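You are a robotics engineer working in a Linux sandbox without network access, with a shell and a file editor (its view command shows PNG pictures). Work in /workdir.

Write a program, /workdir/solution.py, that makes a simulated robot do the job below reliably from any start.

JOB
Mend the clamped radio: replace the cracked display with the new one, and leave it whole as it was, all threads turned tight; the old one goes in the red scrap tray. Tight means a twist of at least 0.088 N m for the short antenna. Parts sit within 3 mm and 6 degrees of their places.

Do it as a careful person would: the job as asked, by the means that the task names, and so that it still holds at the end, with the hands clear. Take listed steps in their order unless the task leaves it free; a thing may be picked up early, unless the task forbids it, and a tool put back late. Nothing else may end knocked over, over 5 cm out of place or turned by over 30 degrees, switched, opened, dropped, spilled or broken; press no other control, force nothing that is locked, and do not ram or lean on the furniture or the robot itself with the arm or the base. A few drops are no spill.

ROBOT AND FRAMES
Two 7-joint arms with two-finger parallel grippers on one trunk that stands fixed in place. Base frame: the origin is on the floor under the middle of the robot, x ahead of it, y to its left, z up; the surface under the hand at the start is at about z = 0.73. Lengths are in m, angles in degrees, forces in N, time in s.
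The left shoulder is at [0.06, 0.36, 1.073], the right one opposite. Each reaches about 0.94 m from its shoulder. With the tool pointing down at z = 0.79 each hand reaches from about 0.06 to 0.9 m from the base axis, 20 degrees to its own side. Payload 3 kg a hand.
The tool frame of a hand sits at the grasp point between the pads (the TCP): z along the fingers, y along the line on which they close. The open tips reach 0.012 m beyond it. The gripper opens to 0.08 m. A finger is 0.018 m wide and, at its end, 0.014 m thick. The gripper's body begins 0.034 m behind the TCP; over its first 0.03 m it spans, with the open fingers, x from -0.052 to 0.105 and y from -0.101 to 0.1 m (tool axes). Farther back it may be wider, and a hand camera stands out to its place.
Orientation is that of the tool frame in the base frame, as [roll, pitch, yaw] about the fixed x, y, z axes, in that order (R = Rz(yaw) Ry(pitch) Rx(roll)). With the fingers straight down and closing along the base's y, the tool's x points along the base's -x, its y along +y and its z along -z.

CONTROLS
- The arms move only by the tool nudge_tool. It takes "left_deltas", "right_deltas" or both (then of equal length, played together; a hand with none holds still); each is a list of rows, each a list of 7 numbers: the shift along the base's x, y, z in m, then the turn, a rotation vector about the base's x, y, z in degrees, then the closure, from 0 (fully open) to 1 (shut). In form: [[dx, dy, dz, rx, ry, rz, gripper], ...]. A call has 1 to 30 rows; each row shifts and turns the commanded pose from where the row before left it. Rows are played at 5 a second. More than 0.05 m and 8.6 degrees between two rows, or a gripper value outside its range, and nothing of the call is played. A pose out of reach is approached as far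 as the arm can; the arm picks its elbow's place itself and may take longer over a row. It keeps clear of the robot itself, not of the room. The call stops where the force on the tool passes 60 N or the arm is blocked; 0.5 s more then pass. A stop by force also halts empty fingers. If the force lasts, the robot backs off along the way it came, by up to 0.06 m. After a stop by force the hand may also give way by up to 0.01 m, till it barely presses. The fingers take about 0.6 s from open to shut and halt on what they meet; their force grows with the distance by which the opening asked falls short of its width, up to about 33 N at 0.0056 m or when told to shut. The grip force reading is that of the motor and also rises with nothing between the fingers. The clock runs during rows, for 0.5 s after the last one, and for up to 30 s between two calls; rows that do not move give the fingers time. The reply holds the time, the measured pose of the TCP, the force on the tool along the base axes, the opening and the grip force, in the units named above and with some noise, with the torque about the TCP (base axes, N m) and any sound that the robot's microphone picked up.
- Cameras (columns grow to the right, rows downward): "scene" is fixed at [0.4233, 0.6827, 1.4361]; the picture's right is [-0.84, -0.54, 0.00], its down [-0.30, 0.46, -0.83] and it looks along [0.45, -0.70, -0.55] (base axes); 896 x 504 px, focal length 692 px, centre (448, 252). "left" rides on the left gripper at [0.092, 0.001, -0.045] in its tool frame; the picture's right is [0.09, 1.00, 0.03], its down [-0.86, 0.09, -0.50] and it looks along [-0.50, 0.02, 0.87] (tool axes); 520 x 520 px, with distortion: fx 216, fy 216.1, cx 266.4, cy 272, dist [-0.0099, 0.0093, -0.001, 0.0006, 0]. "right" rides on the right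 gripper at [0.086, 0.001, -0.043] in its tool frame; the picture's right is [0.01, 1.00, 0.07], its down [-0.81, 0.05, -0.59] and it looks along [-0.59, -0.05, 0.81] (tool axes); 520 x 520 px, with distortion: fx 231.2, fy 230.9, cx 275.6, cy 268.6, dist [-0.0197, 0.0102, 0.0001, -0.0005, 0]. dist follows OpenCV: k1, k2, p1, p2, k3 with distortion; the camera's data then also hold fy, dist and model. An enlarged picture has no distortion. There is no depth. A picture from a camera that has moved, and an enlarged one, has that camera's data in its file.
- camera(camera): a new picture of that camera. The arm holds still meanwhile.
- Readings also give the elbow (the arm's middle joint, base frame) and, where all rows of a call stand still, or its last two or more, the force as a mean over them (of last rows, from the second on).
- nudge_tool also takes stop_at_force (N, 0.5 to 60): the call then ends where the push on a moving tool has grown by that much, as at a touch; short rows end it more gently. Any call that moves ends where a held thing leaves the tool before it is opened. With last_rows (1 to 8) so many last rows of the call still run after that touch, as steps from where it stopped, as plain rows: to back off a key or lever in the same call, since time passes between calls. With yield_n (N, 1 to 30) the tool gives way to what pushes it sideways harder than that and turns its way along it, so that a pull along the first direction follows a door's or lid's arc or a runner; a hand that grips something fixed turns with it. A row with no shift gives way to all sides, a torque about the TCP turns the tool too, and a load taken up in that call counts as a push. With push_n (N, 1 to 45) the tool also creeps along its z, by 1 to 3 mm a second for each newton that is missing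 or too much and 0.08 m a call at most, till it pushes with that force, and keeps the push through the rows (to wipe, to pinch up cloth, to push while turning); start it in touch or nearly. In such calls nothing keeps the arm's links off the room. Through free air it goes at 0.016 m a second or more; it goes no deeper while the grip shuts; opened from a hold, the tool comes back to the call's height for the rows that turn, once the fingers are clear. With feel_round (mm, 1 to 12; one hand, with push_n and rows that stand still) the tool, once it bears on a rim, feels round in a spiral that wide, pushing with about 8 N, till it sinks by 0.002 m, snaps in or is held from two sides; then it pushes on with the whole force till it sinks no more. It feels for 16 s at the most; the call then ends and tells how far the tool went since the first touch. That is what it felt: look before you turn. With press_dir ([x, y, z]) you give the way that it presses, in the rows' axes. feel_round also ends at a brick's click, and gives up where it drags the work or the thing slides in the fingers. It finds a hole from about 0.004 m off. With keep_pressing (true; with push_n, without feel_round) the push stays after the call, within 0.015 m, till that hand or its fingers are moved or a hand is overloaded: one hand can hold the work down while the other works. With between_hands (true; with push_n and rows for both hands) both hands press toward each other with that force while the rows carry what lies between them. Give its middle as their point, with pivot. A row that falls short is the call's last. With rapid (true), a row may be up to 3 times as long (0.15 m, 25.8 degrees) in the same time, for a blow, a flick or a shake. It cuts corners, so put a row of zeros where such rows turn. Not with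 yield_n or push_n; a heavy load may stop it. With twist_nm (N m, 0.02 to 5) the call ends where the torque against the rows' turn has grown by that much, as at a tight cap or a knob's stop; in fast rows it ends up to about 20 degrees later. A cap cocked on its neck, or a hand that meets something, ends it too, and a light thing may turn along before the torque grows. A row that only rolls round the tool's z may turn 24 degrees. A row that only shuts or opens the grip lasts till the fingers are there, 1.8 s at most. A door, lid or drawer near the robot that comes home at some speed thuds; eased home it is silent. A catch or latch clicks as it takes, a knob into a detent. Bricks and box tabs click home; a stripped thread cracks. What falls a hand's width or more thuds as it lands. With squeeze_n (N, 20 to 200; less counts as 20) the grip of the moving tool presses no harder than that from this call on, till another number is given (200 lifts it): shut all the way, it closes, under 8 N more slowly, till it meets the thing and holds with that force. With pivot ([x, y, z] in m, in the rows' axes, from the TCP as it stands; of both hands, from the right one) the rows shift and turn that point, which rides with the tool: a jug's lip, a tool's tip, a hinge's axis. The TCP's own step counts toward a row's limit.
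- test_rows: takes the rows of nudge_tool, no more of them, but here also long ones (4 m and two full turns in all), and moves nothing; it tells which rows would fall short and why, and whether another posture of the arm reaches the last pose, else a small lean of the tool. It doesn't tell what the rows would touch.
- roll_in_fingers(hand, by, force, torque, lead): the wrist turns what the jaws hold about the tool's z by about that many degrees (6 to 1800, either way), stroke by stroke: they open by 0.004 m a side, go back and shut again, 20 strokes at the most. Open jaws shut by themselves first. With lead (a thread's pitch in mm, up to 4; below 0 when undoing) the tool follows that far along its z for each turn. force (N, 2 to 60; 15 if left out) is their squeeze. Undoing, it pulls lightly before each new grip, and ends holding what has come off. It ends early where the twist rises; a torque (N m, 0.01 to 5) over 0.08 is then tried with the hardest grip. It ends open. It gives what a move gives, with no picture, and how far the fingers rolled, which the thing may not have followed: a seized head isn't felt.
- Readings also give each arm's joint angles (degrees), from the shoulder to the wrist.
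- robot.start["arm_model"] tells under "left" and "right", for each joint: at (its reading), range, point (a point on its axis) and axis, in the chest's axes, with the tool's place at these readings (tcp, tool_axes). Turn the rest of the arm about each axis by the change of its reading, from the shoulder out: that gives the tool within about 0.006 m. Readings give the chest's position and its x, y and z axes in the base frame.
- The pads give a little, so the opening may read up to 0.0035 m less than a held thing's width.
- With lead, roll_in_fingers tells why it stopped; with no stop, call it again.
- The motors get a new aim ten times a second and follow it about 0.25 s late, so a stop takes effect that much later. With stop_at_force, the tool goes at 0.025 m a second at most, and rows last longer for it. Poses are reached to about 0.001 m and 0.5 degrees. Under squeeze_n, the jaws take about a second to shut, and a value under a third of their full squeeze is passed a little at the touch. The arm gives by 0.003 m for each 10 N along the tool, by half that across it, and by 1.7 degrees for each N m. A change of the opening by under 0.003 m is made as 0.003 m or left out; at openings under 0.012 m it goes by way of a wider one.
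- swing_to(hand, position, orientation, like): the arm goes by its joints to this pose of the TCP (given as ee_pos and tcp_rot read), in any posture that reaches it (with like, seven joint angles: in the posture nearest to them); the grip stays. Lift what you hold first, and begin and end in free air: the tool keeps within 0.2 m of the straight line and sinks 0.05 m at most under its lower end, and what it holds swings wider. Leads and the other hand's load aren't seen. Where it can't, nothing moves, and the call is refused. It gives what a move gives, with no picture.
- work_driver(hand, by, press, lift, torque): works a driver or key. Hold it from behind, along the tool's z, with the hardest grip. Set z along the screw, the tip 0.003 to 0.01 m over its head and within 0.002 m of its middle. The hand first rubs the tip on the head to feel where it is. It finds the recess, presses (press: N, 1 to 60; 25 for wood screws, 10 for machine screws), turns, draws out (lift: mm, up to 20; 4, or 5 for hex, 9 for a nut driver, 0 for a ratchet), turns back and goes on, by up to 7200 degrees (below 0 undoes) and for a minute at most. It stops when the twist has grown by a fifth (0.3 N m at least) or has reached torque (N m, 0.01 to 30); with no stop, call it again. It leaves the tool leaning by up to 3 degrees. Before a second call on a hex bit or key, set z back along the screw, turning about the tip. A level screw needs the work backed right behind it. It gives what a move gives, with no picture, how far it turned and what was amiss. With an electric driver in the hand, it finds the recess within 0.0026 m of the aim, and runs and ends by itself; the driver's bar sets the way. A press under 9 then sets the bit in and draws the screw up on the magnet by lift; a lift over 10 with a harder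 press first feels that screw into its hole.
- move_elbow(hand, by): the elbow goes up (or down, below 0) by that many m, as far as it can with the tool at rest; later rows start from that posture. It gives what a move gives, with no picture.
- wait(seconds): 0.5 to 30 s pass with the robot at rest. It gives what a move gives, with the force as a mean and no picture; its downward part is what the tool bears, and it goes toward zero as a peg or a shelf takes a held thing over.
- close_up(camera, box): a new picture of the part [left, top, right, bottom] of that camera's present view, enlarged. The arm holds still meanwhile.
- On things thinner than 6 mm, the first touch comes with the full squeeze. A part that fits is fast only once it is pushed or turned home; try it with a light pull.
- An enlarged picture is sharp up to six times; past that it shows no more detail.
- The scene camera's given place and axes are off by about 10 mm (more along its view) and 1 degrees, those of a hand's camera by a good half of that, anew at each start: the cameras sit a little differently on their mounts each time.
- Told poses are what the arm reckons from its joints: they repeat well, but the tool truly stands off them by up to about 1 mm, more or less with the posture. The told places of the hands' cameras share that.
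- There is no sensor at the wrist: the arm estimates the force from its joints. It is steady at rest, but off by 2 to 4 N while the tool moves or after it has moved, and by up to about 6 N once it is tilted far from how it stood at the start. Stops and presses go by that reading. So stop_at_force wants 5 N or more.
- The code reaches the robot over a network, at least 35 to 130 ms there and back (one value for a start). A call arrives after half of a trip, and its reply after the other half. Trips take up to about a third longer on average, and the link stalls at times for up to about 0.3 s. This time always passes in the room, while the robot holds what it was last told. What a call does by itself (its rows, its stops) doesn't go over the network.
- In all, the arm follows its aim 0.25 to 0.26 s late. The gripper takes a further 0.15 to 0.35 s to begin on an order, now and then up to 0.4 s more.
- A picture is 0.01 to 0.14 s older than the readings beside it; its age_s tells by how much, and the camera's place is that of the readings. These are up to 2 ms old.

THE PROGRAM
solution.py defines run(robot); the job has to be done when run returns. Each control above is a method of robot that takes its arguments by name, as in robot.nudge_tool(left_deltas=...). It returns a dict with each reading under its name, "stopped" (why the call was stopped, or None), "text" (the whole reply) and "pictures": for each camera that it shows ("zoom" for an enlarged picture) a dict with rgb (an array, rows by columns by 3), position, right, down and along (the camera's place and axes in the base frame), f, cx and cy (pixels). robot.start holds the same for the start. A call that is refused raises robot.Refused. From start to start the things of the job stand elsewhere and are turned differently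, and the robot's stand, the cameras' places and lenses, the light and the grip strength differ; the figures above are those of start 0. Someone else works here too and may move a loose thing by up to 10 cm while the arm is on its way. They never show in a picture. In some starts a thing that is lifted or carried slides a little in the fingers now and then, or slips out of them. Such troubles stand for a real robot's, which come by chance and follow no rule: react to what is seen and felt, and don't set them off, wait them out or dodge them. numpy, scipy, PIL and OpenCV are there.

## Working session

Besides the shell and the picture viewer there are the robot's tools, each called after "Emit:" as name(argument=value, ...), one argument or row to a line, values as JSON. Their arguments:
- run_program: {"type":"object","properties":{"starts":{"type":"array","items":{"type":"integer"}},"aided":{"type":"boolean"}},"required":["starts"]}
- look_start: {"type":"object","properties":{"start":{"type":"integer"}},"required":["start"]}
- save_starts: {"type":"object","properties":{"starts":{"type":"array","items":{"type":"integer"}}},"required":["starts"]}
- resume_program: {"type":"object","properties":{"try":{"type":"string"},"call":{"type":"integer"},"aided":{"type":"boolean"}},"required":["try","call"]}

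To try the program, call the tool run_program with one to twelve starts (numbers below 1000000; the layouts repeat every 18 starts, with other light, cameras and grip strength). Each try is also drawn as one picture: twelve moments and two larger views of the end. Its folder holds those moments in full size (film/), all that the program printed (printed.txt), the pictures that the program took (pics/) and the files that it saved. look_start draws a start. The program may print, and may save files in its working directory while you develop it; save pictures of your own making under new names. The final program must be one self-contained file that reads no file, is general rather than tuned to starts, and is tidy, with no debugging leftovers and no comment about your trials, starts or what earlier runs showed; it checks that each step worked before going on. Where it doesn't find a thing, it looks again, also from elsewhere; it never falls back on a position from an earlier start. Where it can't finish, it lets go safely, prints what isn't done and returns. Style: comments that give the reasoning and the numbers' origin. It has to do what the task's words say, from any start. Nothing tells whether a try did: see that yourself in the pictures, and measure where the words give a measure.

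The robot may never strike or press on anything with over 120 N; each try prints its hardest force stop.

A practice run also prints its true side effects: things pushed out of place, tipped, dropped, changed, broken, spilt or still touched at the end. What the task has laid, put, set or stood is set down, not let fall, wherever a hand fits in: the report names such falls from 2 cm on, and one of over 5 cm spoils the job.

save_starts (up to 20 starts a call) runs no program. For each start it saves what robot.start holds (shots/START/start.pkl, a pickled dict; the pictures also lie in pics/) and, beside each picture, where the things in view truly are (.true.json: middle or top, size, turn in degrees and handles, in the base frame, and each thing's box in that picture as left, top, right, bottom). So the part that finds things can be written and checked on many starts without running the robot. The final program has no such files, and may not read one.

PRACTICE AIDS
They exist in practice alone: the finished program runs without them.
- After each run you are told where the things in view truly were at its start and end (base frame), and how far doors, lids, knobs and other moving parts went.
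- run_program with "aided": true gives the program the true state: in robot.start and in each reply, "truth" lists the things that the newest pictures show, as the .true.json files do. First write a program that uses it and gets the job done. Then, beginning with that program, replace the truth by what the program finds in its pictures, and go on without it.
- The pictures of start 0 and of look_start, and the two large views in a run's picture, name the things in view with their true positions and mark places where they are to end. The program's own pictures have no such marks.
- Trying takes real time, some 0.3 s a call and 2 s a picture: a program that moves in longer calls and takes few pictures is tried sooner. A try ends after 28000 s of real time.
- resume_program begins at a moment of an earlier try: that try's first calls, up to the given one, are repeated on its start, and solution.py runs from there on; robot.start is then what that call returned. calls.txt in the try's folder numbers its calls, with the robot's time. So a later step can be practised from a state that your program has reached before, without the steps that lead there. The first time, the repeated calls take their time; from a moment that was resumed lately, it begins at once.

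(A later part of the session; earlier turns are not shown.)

View /tmp/v.png

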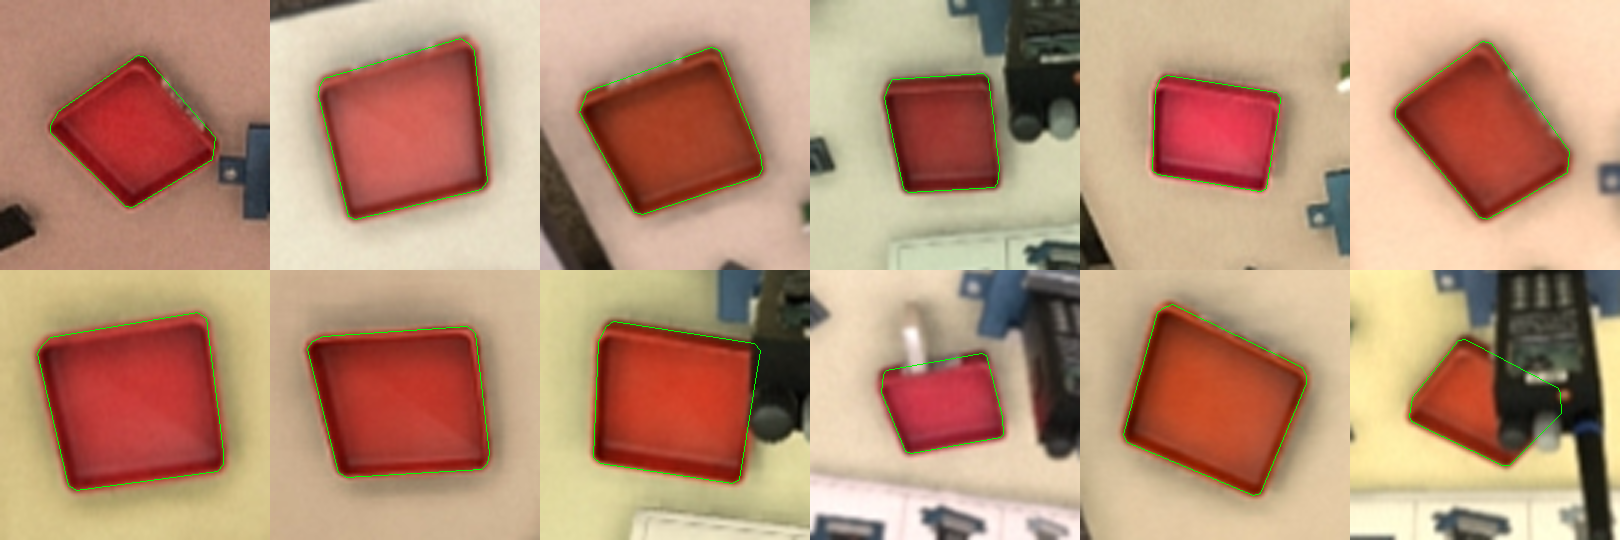

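```bash
cd /workdir && wc -l src/*.py && cat src/a_geometry.py src/b_fit.py
```

```text
  192 src/a_geometry.py
  278 src/b_fit.py
  137 src/c_models.py
   61 src/d_table.py
  278 src/e_hand.py
  419 src/f_bench.py
  271 src/g_handling.py
  258 src/h_job.py
 1894 total
"""Mend the clamped radio: strip it, swap its display and build it up again."""
import contextlib
import copy

import cv2
import numpy as np
from scipy import ndimage
from scipy.spatial import ConvexHull, cKDTree
from scipy.spatial.transform import Rotation

X, Y, Z = np.eye(3)
TABLE = 0.72  # the table's rough height; its true one is found with the radio
HIGH = TABLE + 0.4  # the antenna and the leaflet stand under 0.3 m tall
TRAY_FLOOR = 0.0035  # over the table
TIPS = 0.012  # how far the fingers reach beyond the TCP
CLOCK = [0]  # DEV
def log(*a): print(f"{CLOCK[0]:6.1f}", *[np.round(x, 4) if isinstance(x, np.ndarray) and abs(x).max() < 1.2 else np.round(x, 1) if isinstance(x, np.ndarray) else x for x in a], file=open("log.txt", "a"))  # DEV
np.set_printoptions(suppress=True)  # DEV
import pickle  # DEV
def pack(x): return {"VIEW": {**vars(x), "channels": {}, "rgb": cv2.imencode(".jpg", x.rgb, [1, 97, cv2.IMWRITE_JPEG_SAMPLING_FACTOR, cv2.IMWRITE_JPEG_SAMPLING_FACTOR_444])[1], "usable": cv2.imencode(".png", x.usable)[1]}} if isinstance(x, View) else [pack(y) for y in x] if isinstance(x, (list, tuple)) else x  # DEV
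def keep(tag, x): pickle.dump((tag, CLOCK[0], pack(x)), open("keep.pkl", "ab")); return x  # DEV


class Failed(Exception):
    """A step cannot be done."""


class Mishap(Exception):
    """A step has gone wrong in a way that calls for another try."""


class Lost(Mishap):
    """A thing is not where it was believed to be: it has slipped, or was moved."""

    def __init__(self, thing, hand):
        super().__init__(f"the {thing.name} is not where it should be")
        self.thing, self.near = thing, hand.T[:3, 3]


# ---------------------------------------------------------------------------
# Poses (4 x 4 matrices; metres and degrees)
# ---------------------------------------------------------------------------

def pose(place=(0, 0, 0), turn=(0, 0, 0)):
    """A pose from a place and a rotation vector."""
    T = np.eye(4)
    T[:3, :3] = cv2.Rodrigues(np.radians(np.asarray(turn, float)))[0]
    T[:3, 3] = place
    return T


def inv(T):
    out = np.eye(4)
    out[:3, :3] = T[:3, :3].T
    out[:3, 3] = -T[:3, :3].T @ T[:3, 3]
    return out


def apply(T, points):
    return np.asarray(points) @ T[:3, :3].T + T[:3, 3]


def shifted(T, by):
    return pose(by) @ T


def at_height(T, z):
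    return shifted(T, (z - T[2, 3]) * Z)


def turn_between(A, B):
    """The rotation vector, in base axes, that turns A into B."""
    return Rotation.from_matrix(B[:3, :3] @ A[:3, :3].T).as_rotvec(degrees=True)


def apart(A, B):
    """Distance and angle between two poses."""
    return np.linalg.norm(A[:3, 3] - B[:3, 3]), np.linalg.norm(turn_between(A, B))


def unit(vectors):
    return vectors / (np.linalg.norm(vectors, axis=-1, keepdims=True) + 1e-12)


def dot(a, b):
    return np.sum(a * b, axis=-1, keepdims=True)


def heading(vector):
    return np.degrees(np.arctan2(vector[1], vector[0]))


def wrap(angle):
    return (angle + 180) % 360 - 180


def grid(*axes):
    return np.stack(np.meshgrid(*axes, indexing="ij"), -1).reshape(-1, len(axes))


def span(half, step):
    count = int(round(half / step))
    return np.arange(-count, count + 1) * step


def tool_pose(place, yaw=0.0, tilt=0.0):
    """Fingers down with the camera looking toward yaw; tilt swings them that way too."""
    return pose(place, yaw * Z) @ pose(turn=(180 - tilt) * Y)


# ---------------------------------------------------------------------------
# Pictures
# ---------------------------------------------------------------------------

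class View:
    """A picture with its camera: T has the picture's right, down and along as axes."""

    def __init__(self, picture, correction=np.eye(4)):
        self.rgb = np.asarray(picture["rgb"], np.uint8)
        axes = np.column_stack([picture[k] for k in ("right", "down", "along")])
        told = pose(picture["position"])
        told[:3, :3] = Rotation.from_matrix(axes).as_matrix()
        self.T = told @ correction
        self.f = np.array([picture["f"], picture.get("fy", picture["f"])], float)
        # The camera's data count from the picture's corner, arrays from a pixel's middle.
        self.centre = np.array([picture["cx"], picture["cy"]]) - 0.5
        self.dist = picture.get("dist")
        self.size = np.array(self.rgb.shape[1::-1])
        self.usable = np.zeros(self.rgb.shape[:2], np.uint8)
        self.usable[3:-3, 3:-3] = 1
        self.channels = {}

    def channel(self, name):
        """An image that is higher, by some tenths, on things of this colour ("any": all three)."""
        if name not in self.channels:
            rgb = cv2.GaussianBlur(self.rgb.astype(np.float32), (0, 0), 0.8)
            (r, g, b), grey = cv2.split(rgb), rgb.mean(2)
            if name == "any":
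                image = np.sqrt(rgb / 255)
            elif name in ("dark", "light"):
                image = np.sqrt(grey / 255) * (1 if name == "light" else -1)
            else:
                excess = {"red": r - g, "green": g - r, "blue": b - r}
                image = 0.5 * excess[name] / (grey + 30)  # the 30 keeps the grain of black quiet
            self.channels[name] = image
        return self.channels[name]

    def hide(self, points, margin=0.001):
        """Leave out what lies behind a convex body given by its corners."""
        hull = cv2.convexHull(np.round(self.project(points)).astype(np.int32))
        cv2.fillConvexPoly(self.usable, hull, 0)
        width = 1 + 2 * int(np.ceil(margin * self.scale_at(np.mean(points, 0))))
        cv2.polylines(self.usable, [hull], True, 0, width)

    def project(self, points):
        local = apply(inv(self.T), points)
        xy = local[..., :2] / np.maximum(local[..., 2:], 1e-3)
        if self.dist is not None:
            k1, k2, p1, p2, k3 = self.dist
            x, y = xy[..., 0], xy[..., 1]
            r2 = np.minimum(x * x + y * y, 4.0)  # the polynomial holds inside the picture only
            gain = 1 + r2 * (k1 + r2 * (k2 + r2 * k3))
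            xy = np.stack([x * gain + 2 * p1 * x * y + p2 * (r2 + 2 * x * x),
                           y * gain + 2 * p2 * x * y + p1 * (r2 + 2 * y * y)], -1)
        return np.clip(xy * self.f + self.centre, -1e4, 1e4)

    def rays(self, pixels):
        xy = (np.asarray(pixels, float).reshape(-1, 2) - self.centre) / self.f
        if self.dist is not None:
            xy = cv2.undistortPoints(xy[:, None], np.eye(3), np.array(self.dist, float))[:, 0]
        rays = np.column_stack([xy, np.ones(len(xy))]) @ self.T[:3, :3].T
        return rays / np.linalg.norm(rays, axis=1, keepdims=True)

    def on_level(self, pixels, z):
        """Where the rays through these pixels meet the height z."""
        rays = self.rays(pixels)
        return self.T[:3, 3] + rays * ((z - self.T[2, 3]) / np.minimum(rays[:, 2:], -1e-3))

    def scale_at(self, point):
        """Pixels per metre at a point."""
        return self.f[0] / max(apply(inv(self.T), point)[2], 0.02)


def sample(image, pixels, outside=0.0):
    """An image's values at pixels of any array shape, interpolated."""
    flat = np.asarray(pixels, np.float32).reshape(-1, 2)
    count = len(flat)
    width = min(max(count, 1), 4096)  # remap takes no more than 32767 a side
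    flat = np.pad(flat, ((0, -max(count, 1) % width + (count == 0)), (0, 0)))
    values = cv2.remap(image, flat.reshape(-1, width, 2), None, cv2.INTER_LINEAR,
                       borderValue=(outside,) * 3)
    return values.reshape(-1, *image.shape[2:])[:count].reshape(np.shape(pixels)[:-1] + image.shape[2:])


# ---------------------------------------------------------------------------
# Fitting a model's edges to pictures
# ---------------------------------------------------------------------------

class Shape:
    """Convex solids, seen by their silhouettes, and flat marks, seen by their borders."""

    def __init__(self):
        self.points = np.zeros((0, 3))
        self.solids = []
        self.marks = []

    def add(self, points):
        first = len(self.points)
        self.points = np.vstack([self.points, points])
        return np.arange(first, len(self.points))

    def solid(self, points, colour):
        """With no colour the solid only hides the others."""
        self.solids.append((self.add(points), colour))

    def mark(self, points, colour, closed=True):
        """The corners run anticlockwise as seen from outside; two make a lone edge."""
        self.marks.append((self.add(points), colour, closed))

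    def join(self, other, T):
        index = self.add(apply(T, other.points))
        self.solids += [(index[i], colour) for i, colour in other.solids]
        self.marks += [(index[i], colour, closed) for i, colour, closed in other.marks]

    def scaled(self, scale):
        shape = copy.copy(self)
        shape.points = self.points * scale
        return shape

    def only(self, marks):
        shape = copy.copy(self)
        shape.solids, shape.marks = [], marks
        return shape

    @property
    def size(self):
        return np.ptp(self.points, axis=0)

    @property
    def middle(self):
        return (self.points.min(0) + self.points.max(0)) / 2


def within(hull, pixels):
    """Which pixels lie inside a convex polygon that runs anticlockwise in the picture."""
    sides = np.roll(hull, -1, 0) - hull
    away = pixels[:, None] - hull
    return (sides[:, 0] * away[..., 1] - sides[:, 1] * away[..., 0] <= 0).all(1)


def fall_off(image, pixels, step):
    return sample(image, pixels - step, np.nan) - sample(image, pixels + step, np.nan)


class Outline:
    """Samples along the edges of a placed shape that one view should show."""

    def __init__(self, view, shape, points, spacing):
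        pixels = view.project(points).astype(np.float32)
        hulls = [i[cv2.convexHull(pixels[i], clockwise=True, returnPoints=False)[:, 0]]
                 for i, _ in shape.solids]
        paths = [(np.append(hull, hull[0]), colour, n)
                 for n, (hull, (_, colour)) in enumerate(zip(hulls, shape.solids)) if colour]
        for i, colour, closed in shape.marks:
            normal = np.cross(points[i[1]] - points[i[0]], points[i[-1]] - points[i[1]])
            sight = view.T[:3, 3] - points[i[0]]
            if normal @ sight >= 0.15 * np.linalg.norm(normal) * np.linalg.norm(sight):
                paths.append((np.append(i, i[0]) if closed else i, colour, None))
        self.view = view
        self.scale = view.scale_at(points.mean(0))
        self.unseen = 0
        rows, self.colours = [np.zeros((0, 8))], sorted({colour for _, colour, _ in paths})
        for path, colour, own in paths:
            steps = np.diff(pixels[path], axis=0)
            lengths = np.linalg.norm(steps, axis=1) + 1e-6
            ends = np.cumsum(lengths)
            count = int(np.clip(ends[-1] / (spacing * self.scale), 4, 400))
            along = (np.arange(count) + 0.5) * ends[-1] / count
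            k = np.searchsorted(ends, along)
            share = 1 - (ends[k] - along) / lengths[k]
            at = pixels[path[k]] + share[:, None] * steps[k]
            outward = np.column_stack([-steps[k, 1], steps[k, 0]]) / lengths[k, None]
            keep = sample(view.usable, at) > 0
            self.unseen += min(count - keep.sum(), 40)
            if own is not None:
                for n, hull in enumerate(hulls):
                    if n != own:
                        keep &= ~within(pixels[hull], at + 2 * outward)
            rows.append(np.column_stack([path[k], path[k + 1], share, at, outward,
                                         np.full(count, self.colours.index(colour))])[keep])
        rows = np.vstack(rows)
        self.first, self.second = rows[:, 0].astype(int), rows[:, 1].astype(int)
        self.share, self.outward, self.colour = rows[:, 2:3], rows[:, 5:7], rows[:, 7]

    def __len__(self):
        return len(self.first)

    def points(self, corners):
        return corners[self.first] * (1 - self.share) + corners[self.second] * self.share

    def contrast(self, pixels, step, breadth=0):
        """How much each sample's colour falls off from step pixels inside to as many outside.

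        pixels has the shape (..., samples, 2); breadth averages along the edge.
        """
        out = np.zeros(pixels.shape[:-1], np.float32)
        for n, colour in enumerate(self.colours):
            mine, image = self.colour == n, self.view.channel(colour)
            across, along = self.outward[mine], self.outward[mine, ::-1] * (1, -1)
            at = np.array([pixels[..., mine, :] + 2 * k * along for k in range(-breadth, breadth + 1)])
            drop = fall_off(image, at, step * across).mean(0)
            if colour == "any":  # clutter changes as much along the edge as across it
                stray = fall_off(image, at, step * along).mean(0)
                drop = np.linalg.norm(drop, axis=-1) - np.linalg.norm(stray, axis=-1)
            out[..., mine] = drop
        return np.nan_to_num(out)

    def nearest_edges(self, corners, reach):
        """The best edge across each sample, and whether it is a clear one."""
        at = self.view.project(self.points(corners))
        half = max(3, int(reach * self.scale))
        offsets = np.arange(-half - 1, half + 2)
        across = at + offsets[:, None, None] * self.outward
        drop = self.contrast(across, 1.25, 1) * sample(self.view.usable, across)
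        nearness = 1 - 0.5 * (offsets[1:-1, None] / half) ** 2
        best = 1 + np.argmax(drop[1:-1] * nearness, axis=0)
        before, peak, after = (drop[best + n, np.arange(len(at))] for n in (-1, 0, 1))
        fine = np.clip(0.5 * (after - before) / np.maximum(2 * peak - before - after, 1e-6), -1, 1)
        clear = (peak > 0.025) & (peak >= before) & (peak >= after)  # grain gives up to 0.015
        return at + (offsets[best] + fine)[:, None] * self.outward, clear


def score_shifts(views, shape, points, shifts, slack):
    """How well the shape, moved by each shift, shows in the views: 0 not at all, 1 fully.

    Its colour has to fall off from slack inside each edge to slack outside of it.
    """
    total, count = np.zeros(len(shifts)), 0
    for view in views:
        outline = Outline(view, shape, points, 0.002 + 1.5 * slack)
        count += len(outline) + outline.unseen / 2  # a scrap of outline matches too easily
        if len(outline):
            at = view.project(outline.points(points) + shifts[:, None])
            drop = outline.contrast(at, max(1.5, slack * outline.scale))
            total += np.tanh(drop / 0.12).sum(1)
    return total / max(count, 12)


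def evidence(view, shape, T):
    """A vote on which way round a shape lies: a mark counts for T where it shows, against it where not."""
    points = apply(T, shape.points)
    shifts = grid(span(2, 1), span(2, 1), [0]) @ view.T[:3, :3].T * min(0.001, shape.size.max() / 50)
    votes = np.zeros(len(shifts))
    for mark in shape.marks:
        outline = Outline(view, shape.only([mark]), points, 0.001)
        if len(outline):
            drop = outline.contrast(view.project(outline.points(points) + shifts[:, None]), 0.001 * outline.scale)
            votes += (np.tanh(drop / 0.06) - 0.4).sum(1) / (len(outline) + outline.unseen)
    return votes.max()


def fit(scenes, start, spread, reaches):
    """Least-squares fit of parameters to edges, searched in ever narrower bands.

    Each scene is (view, shape, place), where place(parameters) gives the shape's
    points in the base frame. spread is how far each parameter may lie from start.
    Returns the parameters and the share of the samples that lie on an edge.
    """
    start, spread = np.asarray(start, float), np.asarray(spread, float)
    x, support = np.zeros(len(start)), 0.0
    for reach in reaches:
        matches, clear = [], []
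        for view, shape, place in scenes:
            corners = place(start + x * spread)
            outline = Outline(view, shape, corners, 0.001)
            if len(outline):
                edges, good = outline.nearest_edges(corners, reach)
                matches.append((outline, place, edges))
                clear.append(good)
        if sum(map(len, clear)) < 10:
            return start, 0.0
        clear = np.concatenate(clear)

        def misfit(x):
            return np.concatenate([
                ((o.view.project(o.points(place(start + x * spread))) - edges) * o.outward).sum(1) / o.scale
                for o, place, edges in matches])

        error = misfit(x)
        slopes = np.column_stack([(misfit(x + 0.01 * e) - error) / 0.01 for e in np.eye(len(x))])
        step = np.zeros(len(x))
        for width in reach * np.array([0.6, 0.4, 0.25, 0.25, 0.25]):
            # An edge is good to about 0.15 mm; far ones belong to something else.
            weight = clear / (1 + ((error + slopes @ step) / width) ** 2) ** 2 / 0.00015 ** 2
            step = np.linalg.solve(slopes.T * weight @ slopes + np.eye(len(x)),
                                   -slopes.T @ (weight * error) - x)
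        x = x + step
        support = np.mean(clear & (np.abs(error + slopes @ step) < 0.6 * reach))
    return start + x * spread, support


def refine(views, shape, T, slop, reaches, stretches=np.zeros((0, 3))):
    """Fit a shape's pose, and its scale along the given stretches.

    slop is how far T may be off: three shifts and three turns about the shape's middle.
    Returns the support, the pose and the scale.
    """
    moves, middle = np.diag(slop)[np.nonzero(slop)], apply(T, shape.middle)

    def placed(x):
        move = x[:len(moves)] @ moves
        return pose(middle + move[:3], move[3:]) @ shifted(T, -middle), 1 + x[len(moves):] @ stretches

    def points(x):
        T, scale = placed(x)
        return apply(T, shape.points * scale)

    count = len(moves) + len(stretches)
    x, support = fit([(view, shape, points) for view in views], np.zeros(count), np.ones(count), reaches)
    return (support, *placed(x))


def search(views, shape, turns, places, slack, count=1, spacing=0, bonus=0):
    """The best (score, pose) pairs of all these turns at all these places.

    They lie at least spacing apart; with no spacing, each has another turn.
    """
    scores = np.zeros((len(turns), len(places)))
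    # An outline changes little within 0.1 m, so places are scored tile by tile.
    tiles = np.floor((places - places.min(0)) / 0.1) @ (1, 100, 10000)
    for tile in np.unique(tiles):
        mine = tiles == tile
        middle = places[mine].mean(0)
        for n, T in enumerate(turns):
            scores[n, mine] = score_shifts(views, shape, apply(T, shape.points) + middle,
                                           places[mine] - middle, slack)
    scores += bonus
    found = []
    while len(found) < count and scores.max() > -np.inf:
        n, k = np.unravel_index(scores.argmax(), scores.shape)
        found.append((scores[n, k], shifted(turns[n], places[k])))
        if spacing:
            scores[:, np.linalg.norm(places - places[k], axis=1) < spacing] = -np.inf
        else:
            scores[n] = -np.inf
    return found


def narrow(views, shape, T, step, level=True):
    """Home in on a pose that is good to about step, with ever finer searches."""
    radius = np.ptp(apply(T, shape.points)[:, :2], axis=0).max() / 2
    while step > 0.0015:
        step /= 2
        middle, steps = apply(T, shape.middle), span(2 * step, step)
        turns = [pose(turn=np.degrees(s / radius) * Z) @ shifted(T, -middle) for s in steps]
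        (_, T), = search(views, shape, turns, middle + grid(steps, steps, [0] if level else steps), step)
    return T


def confirm(view, shape, poses, slop, reaches):
    """The (support, pose) of a fit from the first pose, or from another if that is clearly better."""
    fits = [refine([view], shape, T, slop, reaches)[:2] for T in poses]
    matched = [support * len(Outline(view, shape, apply(T, shape.points), 0.001)) for support, T in fits]
    return best(other for other, length in zip(fits, matched)
                if other is fits[0] or (other[0] > fits[0][0] + 0.12 and length > 1.2 * matched[0]))


def best(results):
    """Of tuples that begin with a score, the one with the highest."""
    return max(results, key=lambda result: result[0])
```

```bash
cd /workdir && cat src/c_models.py src/d_table.py
```

```text
# ---------------------------------------------------------------------------
# Models. Their measures are in mm, read off enlarged pictures.
# ---------------------------------------------------------------------------

def box(xs, ys, zs):
    return grid(xs, ys, zs) / 1000


def turned(profile, count=24):
    """The corners of a round body about z, from (radius, z) pairs."""
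    angles = np.arange(count) * 2 * np.pi / count
    return np.array([(r * np.cos(a), r * np.sin(a), z) for r, z in profile for a in angles]) / 1000


def panel(x, half_width, bottom, top):
    """A rectangle on a part's front (x below 0) or back."""
    corners = [(x, -half_width, bottom), (x, half_width, bottom), (x, half_width, top), (x, -half_width, top)]
    return np.array(corners[::1 if x > 0 else -1]) / 1000


def solid_shape(points, colour):
    shape = Shape()
    shape.solid(points, colour)
    return shape


# A part's frame has its origin in the middle of its foot, x to the back and z up.
# The radio's own frame lies under it on the table.

def housing_shape():
    shape = solid_shape(box((-19.2, 19.2), (-29, 29), (0, 119)), "dark")
    shape.solid(box((-19.4, 19.4), (-30, 30), (119, 120)), "dark")
    shape.mark(turned([(3.5, 120.9)], 12) + (-0.0116, 0.0087, 0), "red")  # lamp
    shape.mark(panel(-19.4, 11, 108.5, 116.5), "light")  # label
    shape.mark(box((-17.5, 17.5), (-27.3, 27.3), [0])[[0, 1, 3, 2]], "dark")  # mouth
    return shape


def display_shape():
    shape = solid_shape(box((-4.8, 4.8), (-21, 21), (0, 40)), "any")  # mirrors the table
    shape.mark(panel(-5.4, 19, 7.9, 37.6), "green")  # screen
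    shape.mark(panel(5.2, 17.1, 6.6, 34.4), "green")  # circuit board
    shape.mark(panel(5.4, 6.8, 2.4, 14.5), "red")  # contact tab
    return shape


def knob_shape(profile, colour):
    shape = solid_shape(turned(profile), colour)
    shape.mark(turned([(2.9, 0)], 12)[::-1], "dark")  # bore
    return shape


def radio_parts():
    """Each part's shape and its place in the radio."""
    antenna = turned([(8.2, 0), (7.8, 16), (6, 82.6), (2.6, 86.3)])
    channel = knob_shape([(7, 0), (7, 17.8), (6.6, 19.3)], "any")
    volume = knob_shape([(8.8, 0), (8.9, 14.7), (8, 16.3)], "dark")
    return {"antenna": (solid_shape(antenna, "dark"), (6.8, 20.2, 155)),
            "volume knob": (volume, (6.8, -20.7, 155.6)),
            "channel knob": (channel, (6.8, -1.8, 155.6)),
            "housing": (housing_shape(), (0, 0, 34)),
            "cracked display": (display_shape(), (-6.8, 0, 104.8))}


def clamp_shape():
    shape = solid_shape(box((-42, 42), (-56.3, 56.3), (0, 10)), "blue")
    shape.solid(box((-28, 30), (-42, 42), (10, 30)), None)  # jaws
    return shape


def chassis_shape():
    """The room that the clamp and the stripped radio take up."""
    shape = clamp_shape()
    shape.solid(box((-12, 12), (-76, 76), (0, 10)), None)  # lugs
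    shape.solid(box((30, 58), (-10, 10), (10, 32)), None)  # screw
    shape.solid(box((-18, 18), (-28, 28), (30, 150)), None)
    shape.solid(box((2, 12), (-25, 25), (150, 166)), None)  # shafts
    return shape


def radio_shape():
    """What shows of the whole radio in its clamp."""
    shape = clamp_shape()
    for name, (part, place) in radio_parts().items():
        if name != "cracked display":
            shape.join(part, pose(np.array(place) / 1000))
    return shape


def tray_shape():
    return solid_shape(np.vstack([box((-45, 45), (-41, 41), (0, 22)), box((-41, 41), (-45, 45), (0, 22))]), "red")


def leaflet_shape():
    """The leaning sheet; its origin is in the middle of its lower edge."""
    return solid_shape(np.vstack([box([0], (-208, 208), [0]), box([140], (-208, 208), [268])]), "any")


def on_finger(points, gap, sign):
    """Tool-frame places of points whose y counts outward from a pad's face."""
    return (points + gap / 2 * Y) * (1, sign, 1)


def pad_shape(gap):
    """Four straight edges of each black pad: tip, seam on the side, seam at the heel, heel."""
    ends = np.array([(6.8, 1.6, 11.6), (6.8, 8.0, 11.6), (9.05, 9.38, 6.8), (9.05, 9.38, -5.1),
                     (8.0, 7.98, -5.68), (-6.0, 7.98, -5.68), (-8.57, 7.3, -5.22), (-8.57, 1.7, -5.22)])
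    shape = Shape()
    for sign in (-1, 1):
        for edge in on_finger(ends / 1000, gap, sign)[::-sign].reshape(-1, 2, 3):
            shape.mark(edge, "dark", closed=False)
    return shape


def finger_bodies(gap):
    """Convex hulls of each finger's tip and of its slanting shank."""
    tip = box((-9.2, 9.2), (0, 14.5), (-7, 12))
    shank = np.vstack([box((-9.5, 9.5), (7, 17), [-5]), box((-11, 11), (17, 34), [-35])])
    return [on_finger(body, gap, sign) for body in (tip, shank) for sign in (-1, 1)]


def mount_correction(told, shots):
    """How a camera is off its told pose in the tool, from (view, gap) shots of its own pads.

    The pads at two openings are a target of known size right at the TCP.
    """
    shifts = grid(span(0.012, 0.001), span(0.012, 0.001), span(0.024, 0.001)) @ told[:3, :3].T
    scenes, score = [], 0
    for view, gap in shots:
        view.T, shape = told, pad_shape(gap)
        score = score + score_shifts([view], shape, shape.points, shifts, 0.001)
        scenes.append((view, shape, lambda x, points=shape.points: apply(pose(x[:3], x[3:]), points)))
    x, support = fit(scenes, [*shifts[score.argmax()], 0, 0, 0], [0.005] * 3 + [1.5] * 3,
                     (0.0015, 0.001, 0.0005, 0.0003))
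    return inv(told) @ inv(pose(x[:3], x[3:])) @ told, support


# ---------------------------------------------------------------------------
# The table: where it is bare and what stands on it
# ---------------------------------------------------------------------------

def plain_regions(view):
    """Labels for the parts of a picture that edges close in; 0 on the edges."""
    tone = cv2.GaussianBlur(view.channel("any"), (0, 0), 0.8)
    slope = np.linalg.norm(np.gradient(tone, axis=(0, 1)), axis=(0, 3))
    # Soft shadows stay under this slope; the opening shuts small leaks in an edge.
    plain = ndimage.binary_opening((slope < 0.012) & (view.usable > 0), iterations=2)
    labels = ndimage.label(plain)[0]
    return ndimage.maximum_filter(labels, 3).astype(np.float32)


class Table:
    """A map of the table top within the arms' reach, from views all round."""

    CELL = 0.005
    XS, YS = np.arange(0.2, 1.15, CELL), span(0.65, CELL)

    def __init__(self, views, radio_foot):
        self.cells = grid(self.XS, self.YS, [radio_foot[2]]).reshape(len(self.XS), len(self.YS), 3)
        ring = radio_foot + turned([(100, 0), (130, 0)])
        shows_table, shows_nothing = [], []
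        for view in views:
            labels = plain_regions(view)
            areas = np.bincount(labels.astype(int).ravel())
            around = np.bincount(sample(labels, np.round(view.project(ring))).astype(int), minlength=2)
            shows_table.append(np.uint8(labels == 1 + around[1:].argmax()) * around[1:].any())
            shows_nothing.append(np.uint8((labels > 0) & (areas[labels.astype(int)] > 5000)))
        self.bare_in = sum(sample(mask, view.project(self.cells)) for view, mask in zip(views, shows_table))
        self.bare = self.bare_in > 0
        self.top = np.zeros(self.bare.shape, np.uint8)
        patches = ndimage.label(ndimage.binary_opening(self.bare_in > 1, iterations=2))[0]
        largest = patches == 1 + np.bincount(patches.ravel(), minlength=2)[1:].argmax()
        if not largest.any():
            raise Failed("the table was not seen")
        cv2.fillConvexPoly(self.top, cv2.convexHull(np.argwhere(largest)[:, ::-1].astype(np.int32)), 1)
        self.top = self.top > 0

        # A covered cell may be built over up to where some view looks through to a plain ground.
        self.inner = ndimage.binary_erosion(self.top, iterations=2)
        column = self.cells[::2, ::2][(self.inner & ~self.bare)[::2, ::2]]
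        # The next table may be some 4 cm higher.
        rim = ndimage.binary_dilation(self.top, iterations=6) & ~ndimage.binary_dilation(self.top, iterations=2)
        self.clutter = self.cells[::2, ::2][rim[::2, ::2]] + 0.04 * Z
        for _ in range(15):
            column = column + 0.01 * Z
            for view, mask in zip(views, shows_nothing):
                column = column[sample(mask, view.project(column)) == 0]
            self.clutter = np.vstack([self.clutter, column])

    def is_bare(self, points):
        return sample(np.uint8(self.bare), (points - self.cells[0, 0])[..., 1::-1] / self.CELL) > 0

    def suspects(self):
        """Cells on the table that few views show bare: there a thing may stand."""
        covered = self.bare_in < 0.6 * ndimage.maximum_filter(self.bare_in, 15)
        return self.cells[ndimage.binary_dilation((covered | ~self.bare) & self.inner)]
```

```bash
cd /workdir && cat src/e_hand.py
```

```text
# ---------------------------------------------------------------------------
# An arm with its gripper and camera
# ---------------------------------------------------------------------------

class Hand:
    # Balls (x, y, z, radius in mm; tool frame) round the gripper's bar, the box on its back,
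    # the camera on its stalk and the flange, measured in pictures of the hand.
    BODY = np.vstack([grid([0], span(84, 21), (-58, -95), [26]), grid([-41], span(28, 28), [-70], [24]),
                      [(55, 0, -88, 16), (94, 0, -72, 28), (0, 55, -133, 44)],
                      grid([0], [0], (-135, -180, -235), [52])]) / 1000

    def __init__(self, robot, side):
        self.robot, self.side = robot, side
        model = robot.start["arm_model"][side]
        self.shoulder = np.add(robot.start["chest position"], model["point"][0])
        self.sense = np.sign(-np.dot(model["axis"][6], model["tool_axes"][2]))  # of the last joint
        self.mid_roll = self.sense * np.mean(model["range"][6])
        self.rest = tool_pose(self.shoulder * (0, 1.55, 0) + (0.45, 0, HIGH), tilt=20)
        self.closure = 0.0
        self.load = None  # the part held
        self.hold = None  # its pose in the tool frame
        self.balked = False  # whether a try to set it down has failed
        self.mount = None  # correction of the camera's told pose
        self.eye = None  # the camera's true pose in the tool frame
        self.lens = None  # a whole view, for its lens data
        self.heard = ""
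        self.read(robot.start)
        self.aim = self.T  # the commanded pose, from which rows go on

    def read(self, reply):
        own = {k[len(self.side) + 1:]: v for k, v in reply.items() if k.startswith(self.side)}
        if "ee_pos" in own:
            turn = Rotation.from_euler("xyz", own["tcp_rot"], degrees=True).as_rotvec(degrees=True)
            self.T, self.gap = pose(own["ee_pos"], turn), own["finger_gap"]
            self.joints = own["joint angles"]
            self.roll = self.sense * self.joints[6] - self.mid_roll
            self.force = np.array(own.get("mean force", own["wrist_force"])); self.q = own["joint angles"]  # DEV
        self.heard += reply.get("heard") or ""
        CLOCK[0] = reply.get("time_s", CLOCK[0]); self.text = reply.get("text", "")  # DEV
        if reply.get("heard") or (reply.get("stopped") and "as was asked" not in reply["stopped"]): log("!!", reply.get("heard"), str(reply.get("stopped"))[:90], self.T[:3, 3])  # DEV
        # Nothing that is handled here is thinner than 9 mm.
        if self.load and (self.gap < 0.005 or "left the tool" in (reply.get("stopped") or "")):
            part, self.load, self.aim = self.load, None, self.T
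            raise Lost(part, self)
        return reply

    # -- Moving

    @staticmethod
    def coordinates(T):
        """Place, lean from straight down, and yaw."""
        lean = unit(np.cross(-Z, T[:3, 2])) * np.degrees(np.arccos(min(1, -T[2, 2])))
        return np.array([*T[:3, 3], *lean[:2], heading(-(pose(turn=-lean) @ T)[:3, 0])])

    def way(self, poses, step, degrees):
        """Poses through the given ones, at most step and degrees apart.

        The yaw goes round the way that keeps the last joint within its range.
        """
        out, roll = [poses[0]], self.roll
        for A, B in zip(poses, poses[1:]):
            a = self.coordinates(A)
            d = self.coordinates(B) - a
            d[5] = wrap(d[5])
            if abs(d[5]) > 3 or np.linalg.norm(d[:2]) > 0.02:
                before, roll = roll, self.posture(B[None])[1][0]
                d[5] += 360 * round((roll - before - d[5]) / 360)
            count = max(np.linalg.norm(d[:3]) / step, (np.linalg.norm(d[3:5]) + abs(d[5])) / degrees)
            out += [pose(c[:3], (*c[3:5], 0)) @ tool_pose((0, 0, 0), c[5])
                    for c in np.linspace(a, a + d, int(count) + 2)[1:]]
        return out

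    def rows(self, poses, step=0.04, degrees=8):
        way = self.way([self.aim, *poses], step, degrees)
        return [[*(B - A)[:3, 3], *turn_between(A, B)] for A, B in zip(way, way[1:])]

    def deltas(self, rows):
        return {self.side + "_deltas": [[*map(float, row), float(self.closure)] for row in rows]}

    def play(self, rows, **options):
        """Play any number of rows; tells whether they were stopped."""
        return any(self.read(self.robot.nudge_tool(**self.deltas(rows[n:n + 30]), **options))["stopped"]
                   for n in range(0, len(rows), 30))

    def move(self, *poses):
        stopped, T = self.play(self.rows(poses) + [np.zeros(6)]), poses[-1]
        distance, angle = apart(self.T, T)
        if len(poses) > 1 and abs(self.posture(T[None])[1][0] - self.roll) > 25: log("roll guess", self.posture(T[None])[1].round(), round(self.roll), self.q, T[:3, 3])  # DEV
        if stopped or distance > 0.005 or angle > 3:
            self.aim = self.T
            log("off", distance, angle, self.q, self.force)  # DEV
            raise Mishap(f"the {self.side} hand did not get where it was sent")
        # Each move ends some 0.3 mm off its aim, at random: trust a reading only by a quarter.
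        self.aim = pose((T + (self.T - T) / 4)[:3, 3], turn_between(T, self.T) / 4) @ shifted(T, -T[:3, 3])

    def untwist(self):
        """Left to itself, the elbow wanders out to the side: swing it back over the arm's line."""
        first, second, third, *others = self.joints
        if abs(third) > 25:
            turn = Rotation.from_matrix(self.aim[:3, :3]).as_euler("xyz", degrees=True)
            like = [wrap(first + third), second * float(np.cos(np.radians(third))), 0, *others]
            with contextlib.suppress(self.robot.Refused):
                self.read(self.robot.swing_to(hand=self.side, position=self.aim[:3, 3].tolist(),
                                              orientation=turn.tolist(), like=like))
            log("untwist", [first, second, third], self.joints[:3], apart(self.T, self.aim)[0].round(4))  # DEV

    def go_to_height(self, z, step=0.02, **options):
        """Go straight up or down; tells whether the hand was stopped."""
        rise = z - self.aim[2, 3]
        count = int(abs(rise) / step) + 1
        stopped = self.play([[0, 0, rise / count, 0, 0, 0]] * count, **options)
        self.aim = at_height(self.aim, self.T[2, 3] if stopped else z)
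        return stopped

    def rise(self, by, step=0.02, **options):
        return self.go_to_height(self.T[2, 3] + by, step, **options)

    def lower(self, z, force=6, step=0.002):
        """Go down to z, or until something bears the hand; tells whether something does.

        The force estimate wanders in motion, so only a second stop at one height counts.
        """
        last = np.inf
        for _ in range(8):
            if not self.go_to_height(z, step, stop_at_force=force):
                return False
            if last - self.T[2, 3] < 0.001:
                break
            last = self.T[2, 3]
        return True

    # -- Gripping

    def open(self, gap):
        self.load, self.closure = None, max(0, 1 - gap / 0.08)
        if abs(self.gap - min(gap, 0.08)) > 0.003:
            self.play(np.zeros((2, 6)))

    def close(self, part, grip):
        """Shut the fingers on a part; grip is the tool's pose in the part's frame."""
        self.closure, hold = 1.0, part.held(grip)
        width = part.width(inv(hold))
        for _ in range(5):
            before = self.gap
            self.play(np.zeros((2, 6)), squeeze_n=part.squeeze)
            if before - self.gap < 0.0005:
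                break
        log("close", part.name, self.gap, round(width, 4), _)  # DEV
        if not width - 0.005 < self.gap < width + 0.003:  # the pads give, and the antenna tapers
            self.open(part.opening(grip))
            raise Lost(part, self)
        self.load, self.hold, self.balked, part.T, part.done = part, hold, False, None, False

    # -- Where it can go

    def posture(self, poses):
        """Guess how the arm stands at each of some poses, with its elbow up.

        Returns the ease (1: well within reach, under 0: out of it), the last joint's angle from
        the middle of its range, and points along the forearm. Lengths are the arm model's.
        """
        upper, fore, offset, hand = 0.3266, 0.3928, 0.088, 0.207
        x, z = poses[:, :3, 0], poses[:, :3, 2]
        last = poses[:, :3, 3] - hand * z
        back = unit(self.shoulder - last)
        for _ in range(3):
            line = last + offset * back - self.shoulder
            length, normal = np.sqrt(dot(line, line)), unit(np.cross(Z, line))
            # The forearm's axis passes over the elbow, by 12 degrees as seen from the wrist.
            dip = np.arccos(np.clip((fore ** 2 + length ** 2 - upper ** 2) / (2 * fore * length), -1, 1)) + 0.21
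            forearm = np.cos(dip) * unit(line) + np.sin(dip) * np.cross(normal, unit(line))
            # A nearly straight wrist keeps its hinge level.
            hinge = np.cross(forearm, z) + 0.4 * dot(forearm, z) ** 4 * normal
            back = unit(np.cross(hinge, z))
        roll = wrap(np.degrees(np.arctan2(dot(np.cross(x, back), z), dot(x, back))) - self.mid_roll)
        ease = np.hstack([(upper + fore - 0.006 - length) / 0.03, (length - 0.25) / 0.1,
                          (152 - abs(roll)) / 30, (dot(hinge, normal) + 0.1) / 0.4]).min(1)
        points = [last + offset * back - along * forearm + across * unit(hinge)
                  for along, across in grid((0, 0.07, 0.14, 0.21), span(0.07, 0.07))]
        return np.minimum(ease, 1), roll[:, 0], np.stack(points, 1)

    def room(self, poses, gap, obstacles, level, load=np.zeros((0, 3))):
        """For each pose, how far the arm, the hand and a load's points keep from a tree of obstacles.

        It is negative where the arm or the hand's body comes down to the given level.
        """
        # The fingers do least harm where they touch, so they are taken 7 mm thinner than they are.
        # The first ball is the tip once it has shut by 8 mm.
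        fingers = np.array([(0, -1, 3, 2), (0, 7, 3, 2), (0, 14, -12, 4), (0, 22, -28, 7)]) / 1000
        fingers[:, 1] += gap / 2
        light = np.vstack([fingers, fingers * (1, -1, 1, 1), np.pad(load, ((0, 0), (0, 1)))])
        balls, forearm = np.vstack([light, self.BODY]), self.posture(poses)[2]
        centres = np.hstack([balls[:, :3] @ poses[:, :3, :3].transpose(0, 2, 1) + poses[:, None, :3, 3], forearm])
        radii = np.append(balls[:, 3], [0.06] * forearm.shape[1])
        room = (obstacles.query(centres, distance_upper_bound=0.09)[0] - radii).min(1)
        lowest = (centres[..., 2] - radii)[:, len(light):].min(1)
        return np.where(lowest > level + 0.002, room, -1)

    def reaches(self, poses):
        reply = self.robot.test_rows(**self.deltas(self.rows(poses, 0.5, 90)))
        if "every row is in reach" not in reply["text"]: log("short:", reply["text"][:150], self.coordinates(poses[-1]))  # DEV
        return "every row is in reach" in reply["text"]

    # -- Seeing

    def calibrate(self):
        """Find out how the camera sits; the black pads need a light ground behind them."""
        for tilt in (20, 40, 0):
            self.move(tool_pose(self.rest[:3, 3], tilt=tilt))
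            self.mount = np.eye(4)
            self.lens = self.look()
            self.eye = inv(self.T) @ self.lens.T
            shots = []
            for gap, groups in ((0.016, [slice(0, 2)]), (0.08, [slice(0, 1), slice(1, 2)])):
                self.open(gap)
                for tips in groups:
                    points = apply(self.T, np.vstack(finger_bodies(gap)[tips]))
                    shots.append((View(self.enlarged(points, 0.015)), self.gap))
            mount, support = mount_correction(self.eye, shots)
            log("mount", self.side, mount[:3, 3] * 1000, round(support, 2))  # DEV
            if support > 0.6:
                self.mount, self.eye = mount, self.eye @ mount
                return
        raise Failed(f"the {self.side} camera does not see its fingers")

    def view(self, picture):
        view = View(picture, self.mount)
        for body in finger_bodies(self.gap):
            view.hide(apply(self.T, body))
        return view

    def look(self):
        return self.view(self.read(self.robot.camera(camera=self.side))["pictures"][self.side])

    def sees(self, point):
        self.lens.T = self.T @ self.eye
        return sample(self.lens.usable, self.lens.project([point]))[0] > 0

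    def enlarged(self, points, margin):
        self.lens.T = self.T @ self.eye
        pixels, size = self.lens.project(points), self.lens.size
        half = np.ptp(pixels, axis=0).max() / 2 + margin * self.lens.scale_at(np.mean(points, 0))
        half = np.clip(half, size.min() / 12, size.min() / 2)  # sharp up to six times
        centre = np.clip((pixels.min(0) + pixels.max(0)) / 2, half, size - half)
        frame = [int(v) for v in (*(centre - half), *(centre + half))]
        return self.read(self.robot.close_up(camera=self.side, box=frame))["pictures"]["zoom"]

    def zoom(self, points, margin=0.01):
        return self.view(self.enlarged(points, margin))

    def check_hold(self):
        """See how the load lies in the fingers; returns the distance and angle by which it has slid.

        Between the pads it can only slide in their plane and swing about the line of closing.
        """
        shape, before = self.load.shape, self.hold
        view = self.zoom(apply(self.T @ before, shape.points))
        view.T, reaches = self.eye, (0.002, 0.001, 0.0005)
        slop = (0.002, 0.0002, 0.002, *((0.1, 0.2, 0) if self.load.round else (0.3, 1, 0.5)))
        keep("hold", (self.load.name, shape.points, before, view))  # DEV
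        down = unit(-self.T[2, :3] * (1, 0, 1))
        swings = not self.load.name.endswith("knob")  # too little of a knob shows to tell
        far = [pose(turn=angle * Y) @ shifted(before, by * down)
               for angle, by in grid(span(72 * swings, 12), np.arange(0, shape.size.max() / 2, 0.01))]
        (_, far), = search([view], shape, far, grid(span(0.006, 0.003), [0], span(0.006, 0.003)), 0.002)
        shifts = grid(span(0.009, 0.0015), [0], span(0.009, 0.0015))
        turns = np.array([pose(turn=angle * Y) for angle in span(15 * swings, 3)])
        slid = [search([view], shape, turns @ T, shifts, 0.001)[0][1] for T in (before, far)]
        support, seen = confirm(view, shape, (before, *slid), slop, reaches)
        if self.load.name.endswith("display") and apart(inv(seen), self.load.grip)[1] < 15:
            # Its screen faces the camera then, and has a far crisper border than its body.
            support, seen = best([(support, seen), refine([view], shape.only(shape.marks), seen, slop, reaches)[:2]])
        log("hold", self.load.name, round(support, 2), (apply(seen, shape.middle) - apply(before, shape.middle)) * 1000, turn_between(before, seen).round(1))  # DEV
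        if support > (0.3 if swings else 0.65):
            self.hold = seen
        return apart(self.hold, before)
```

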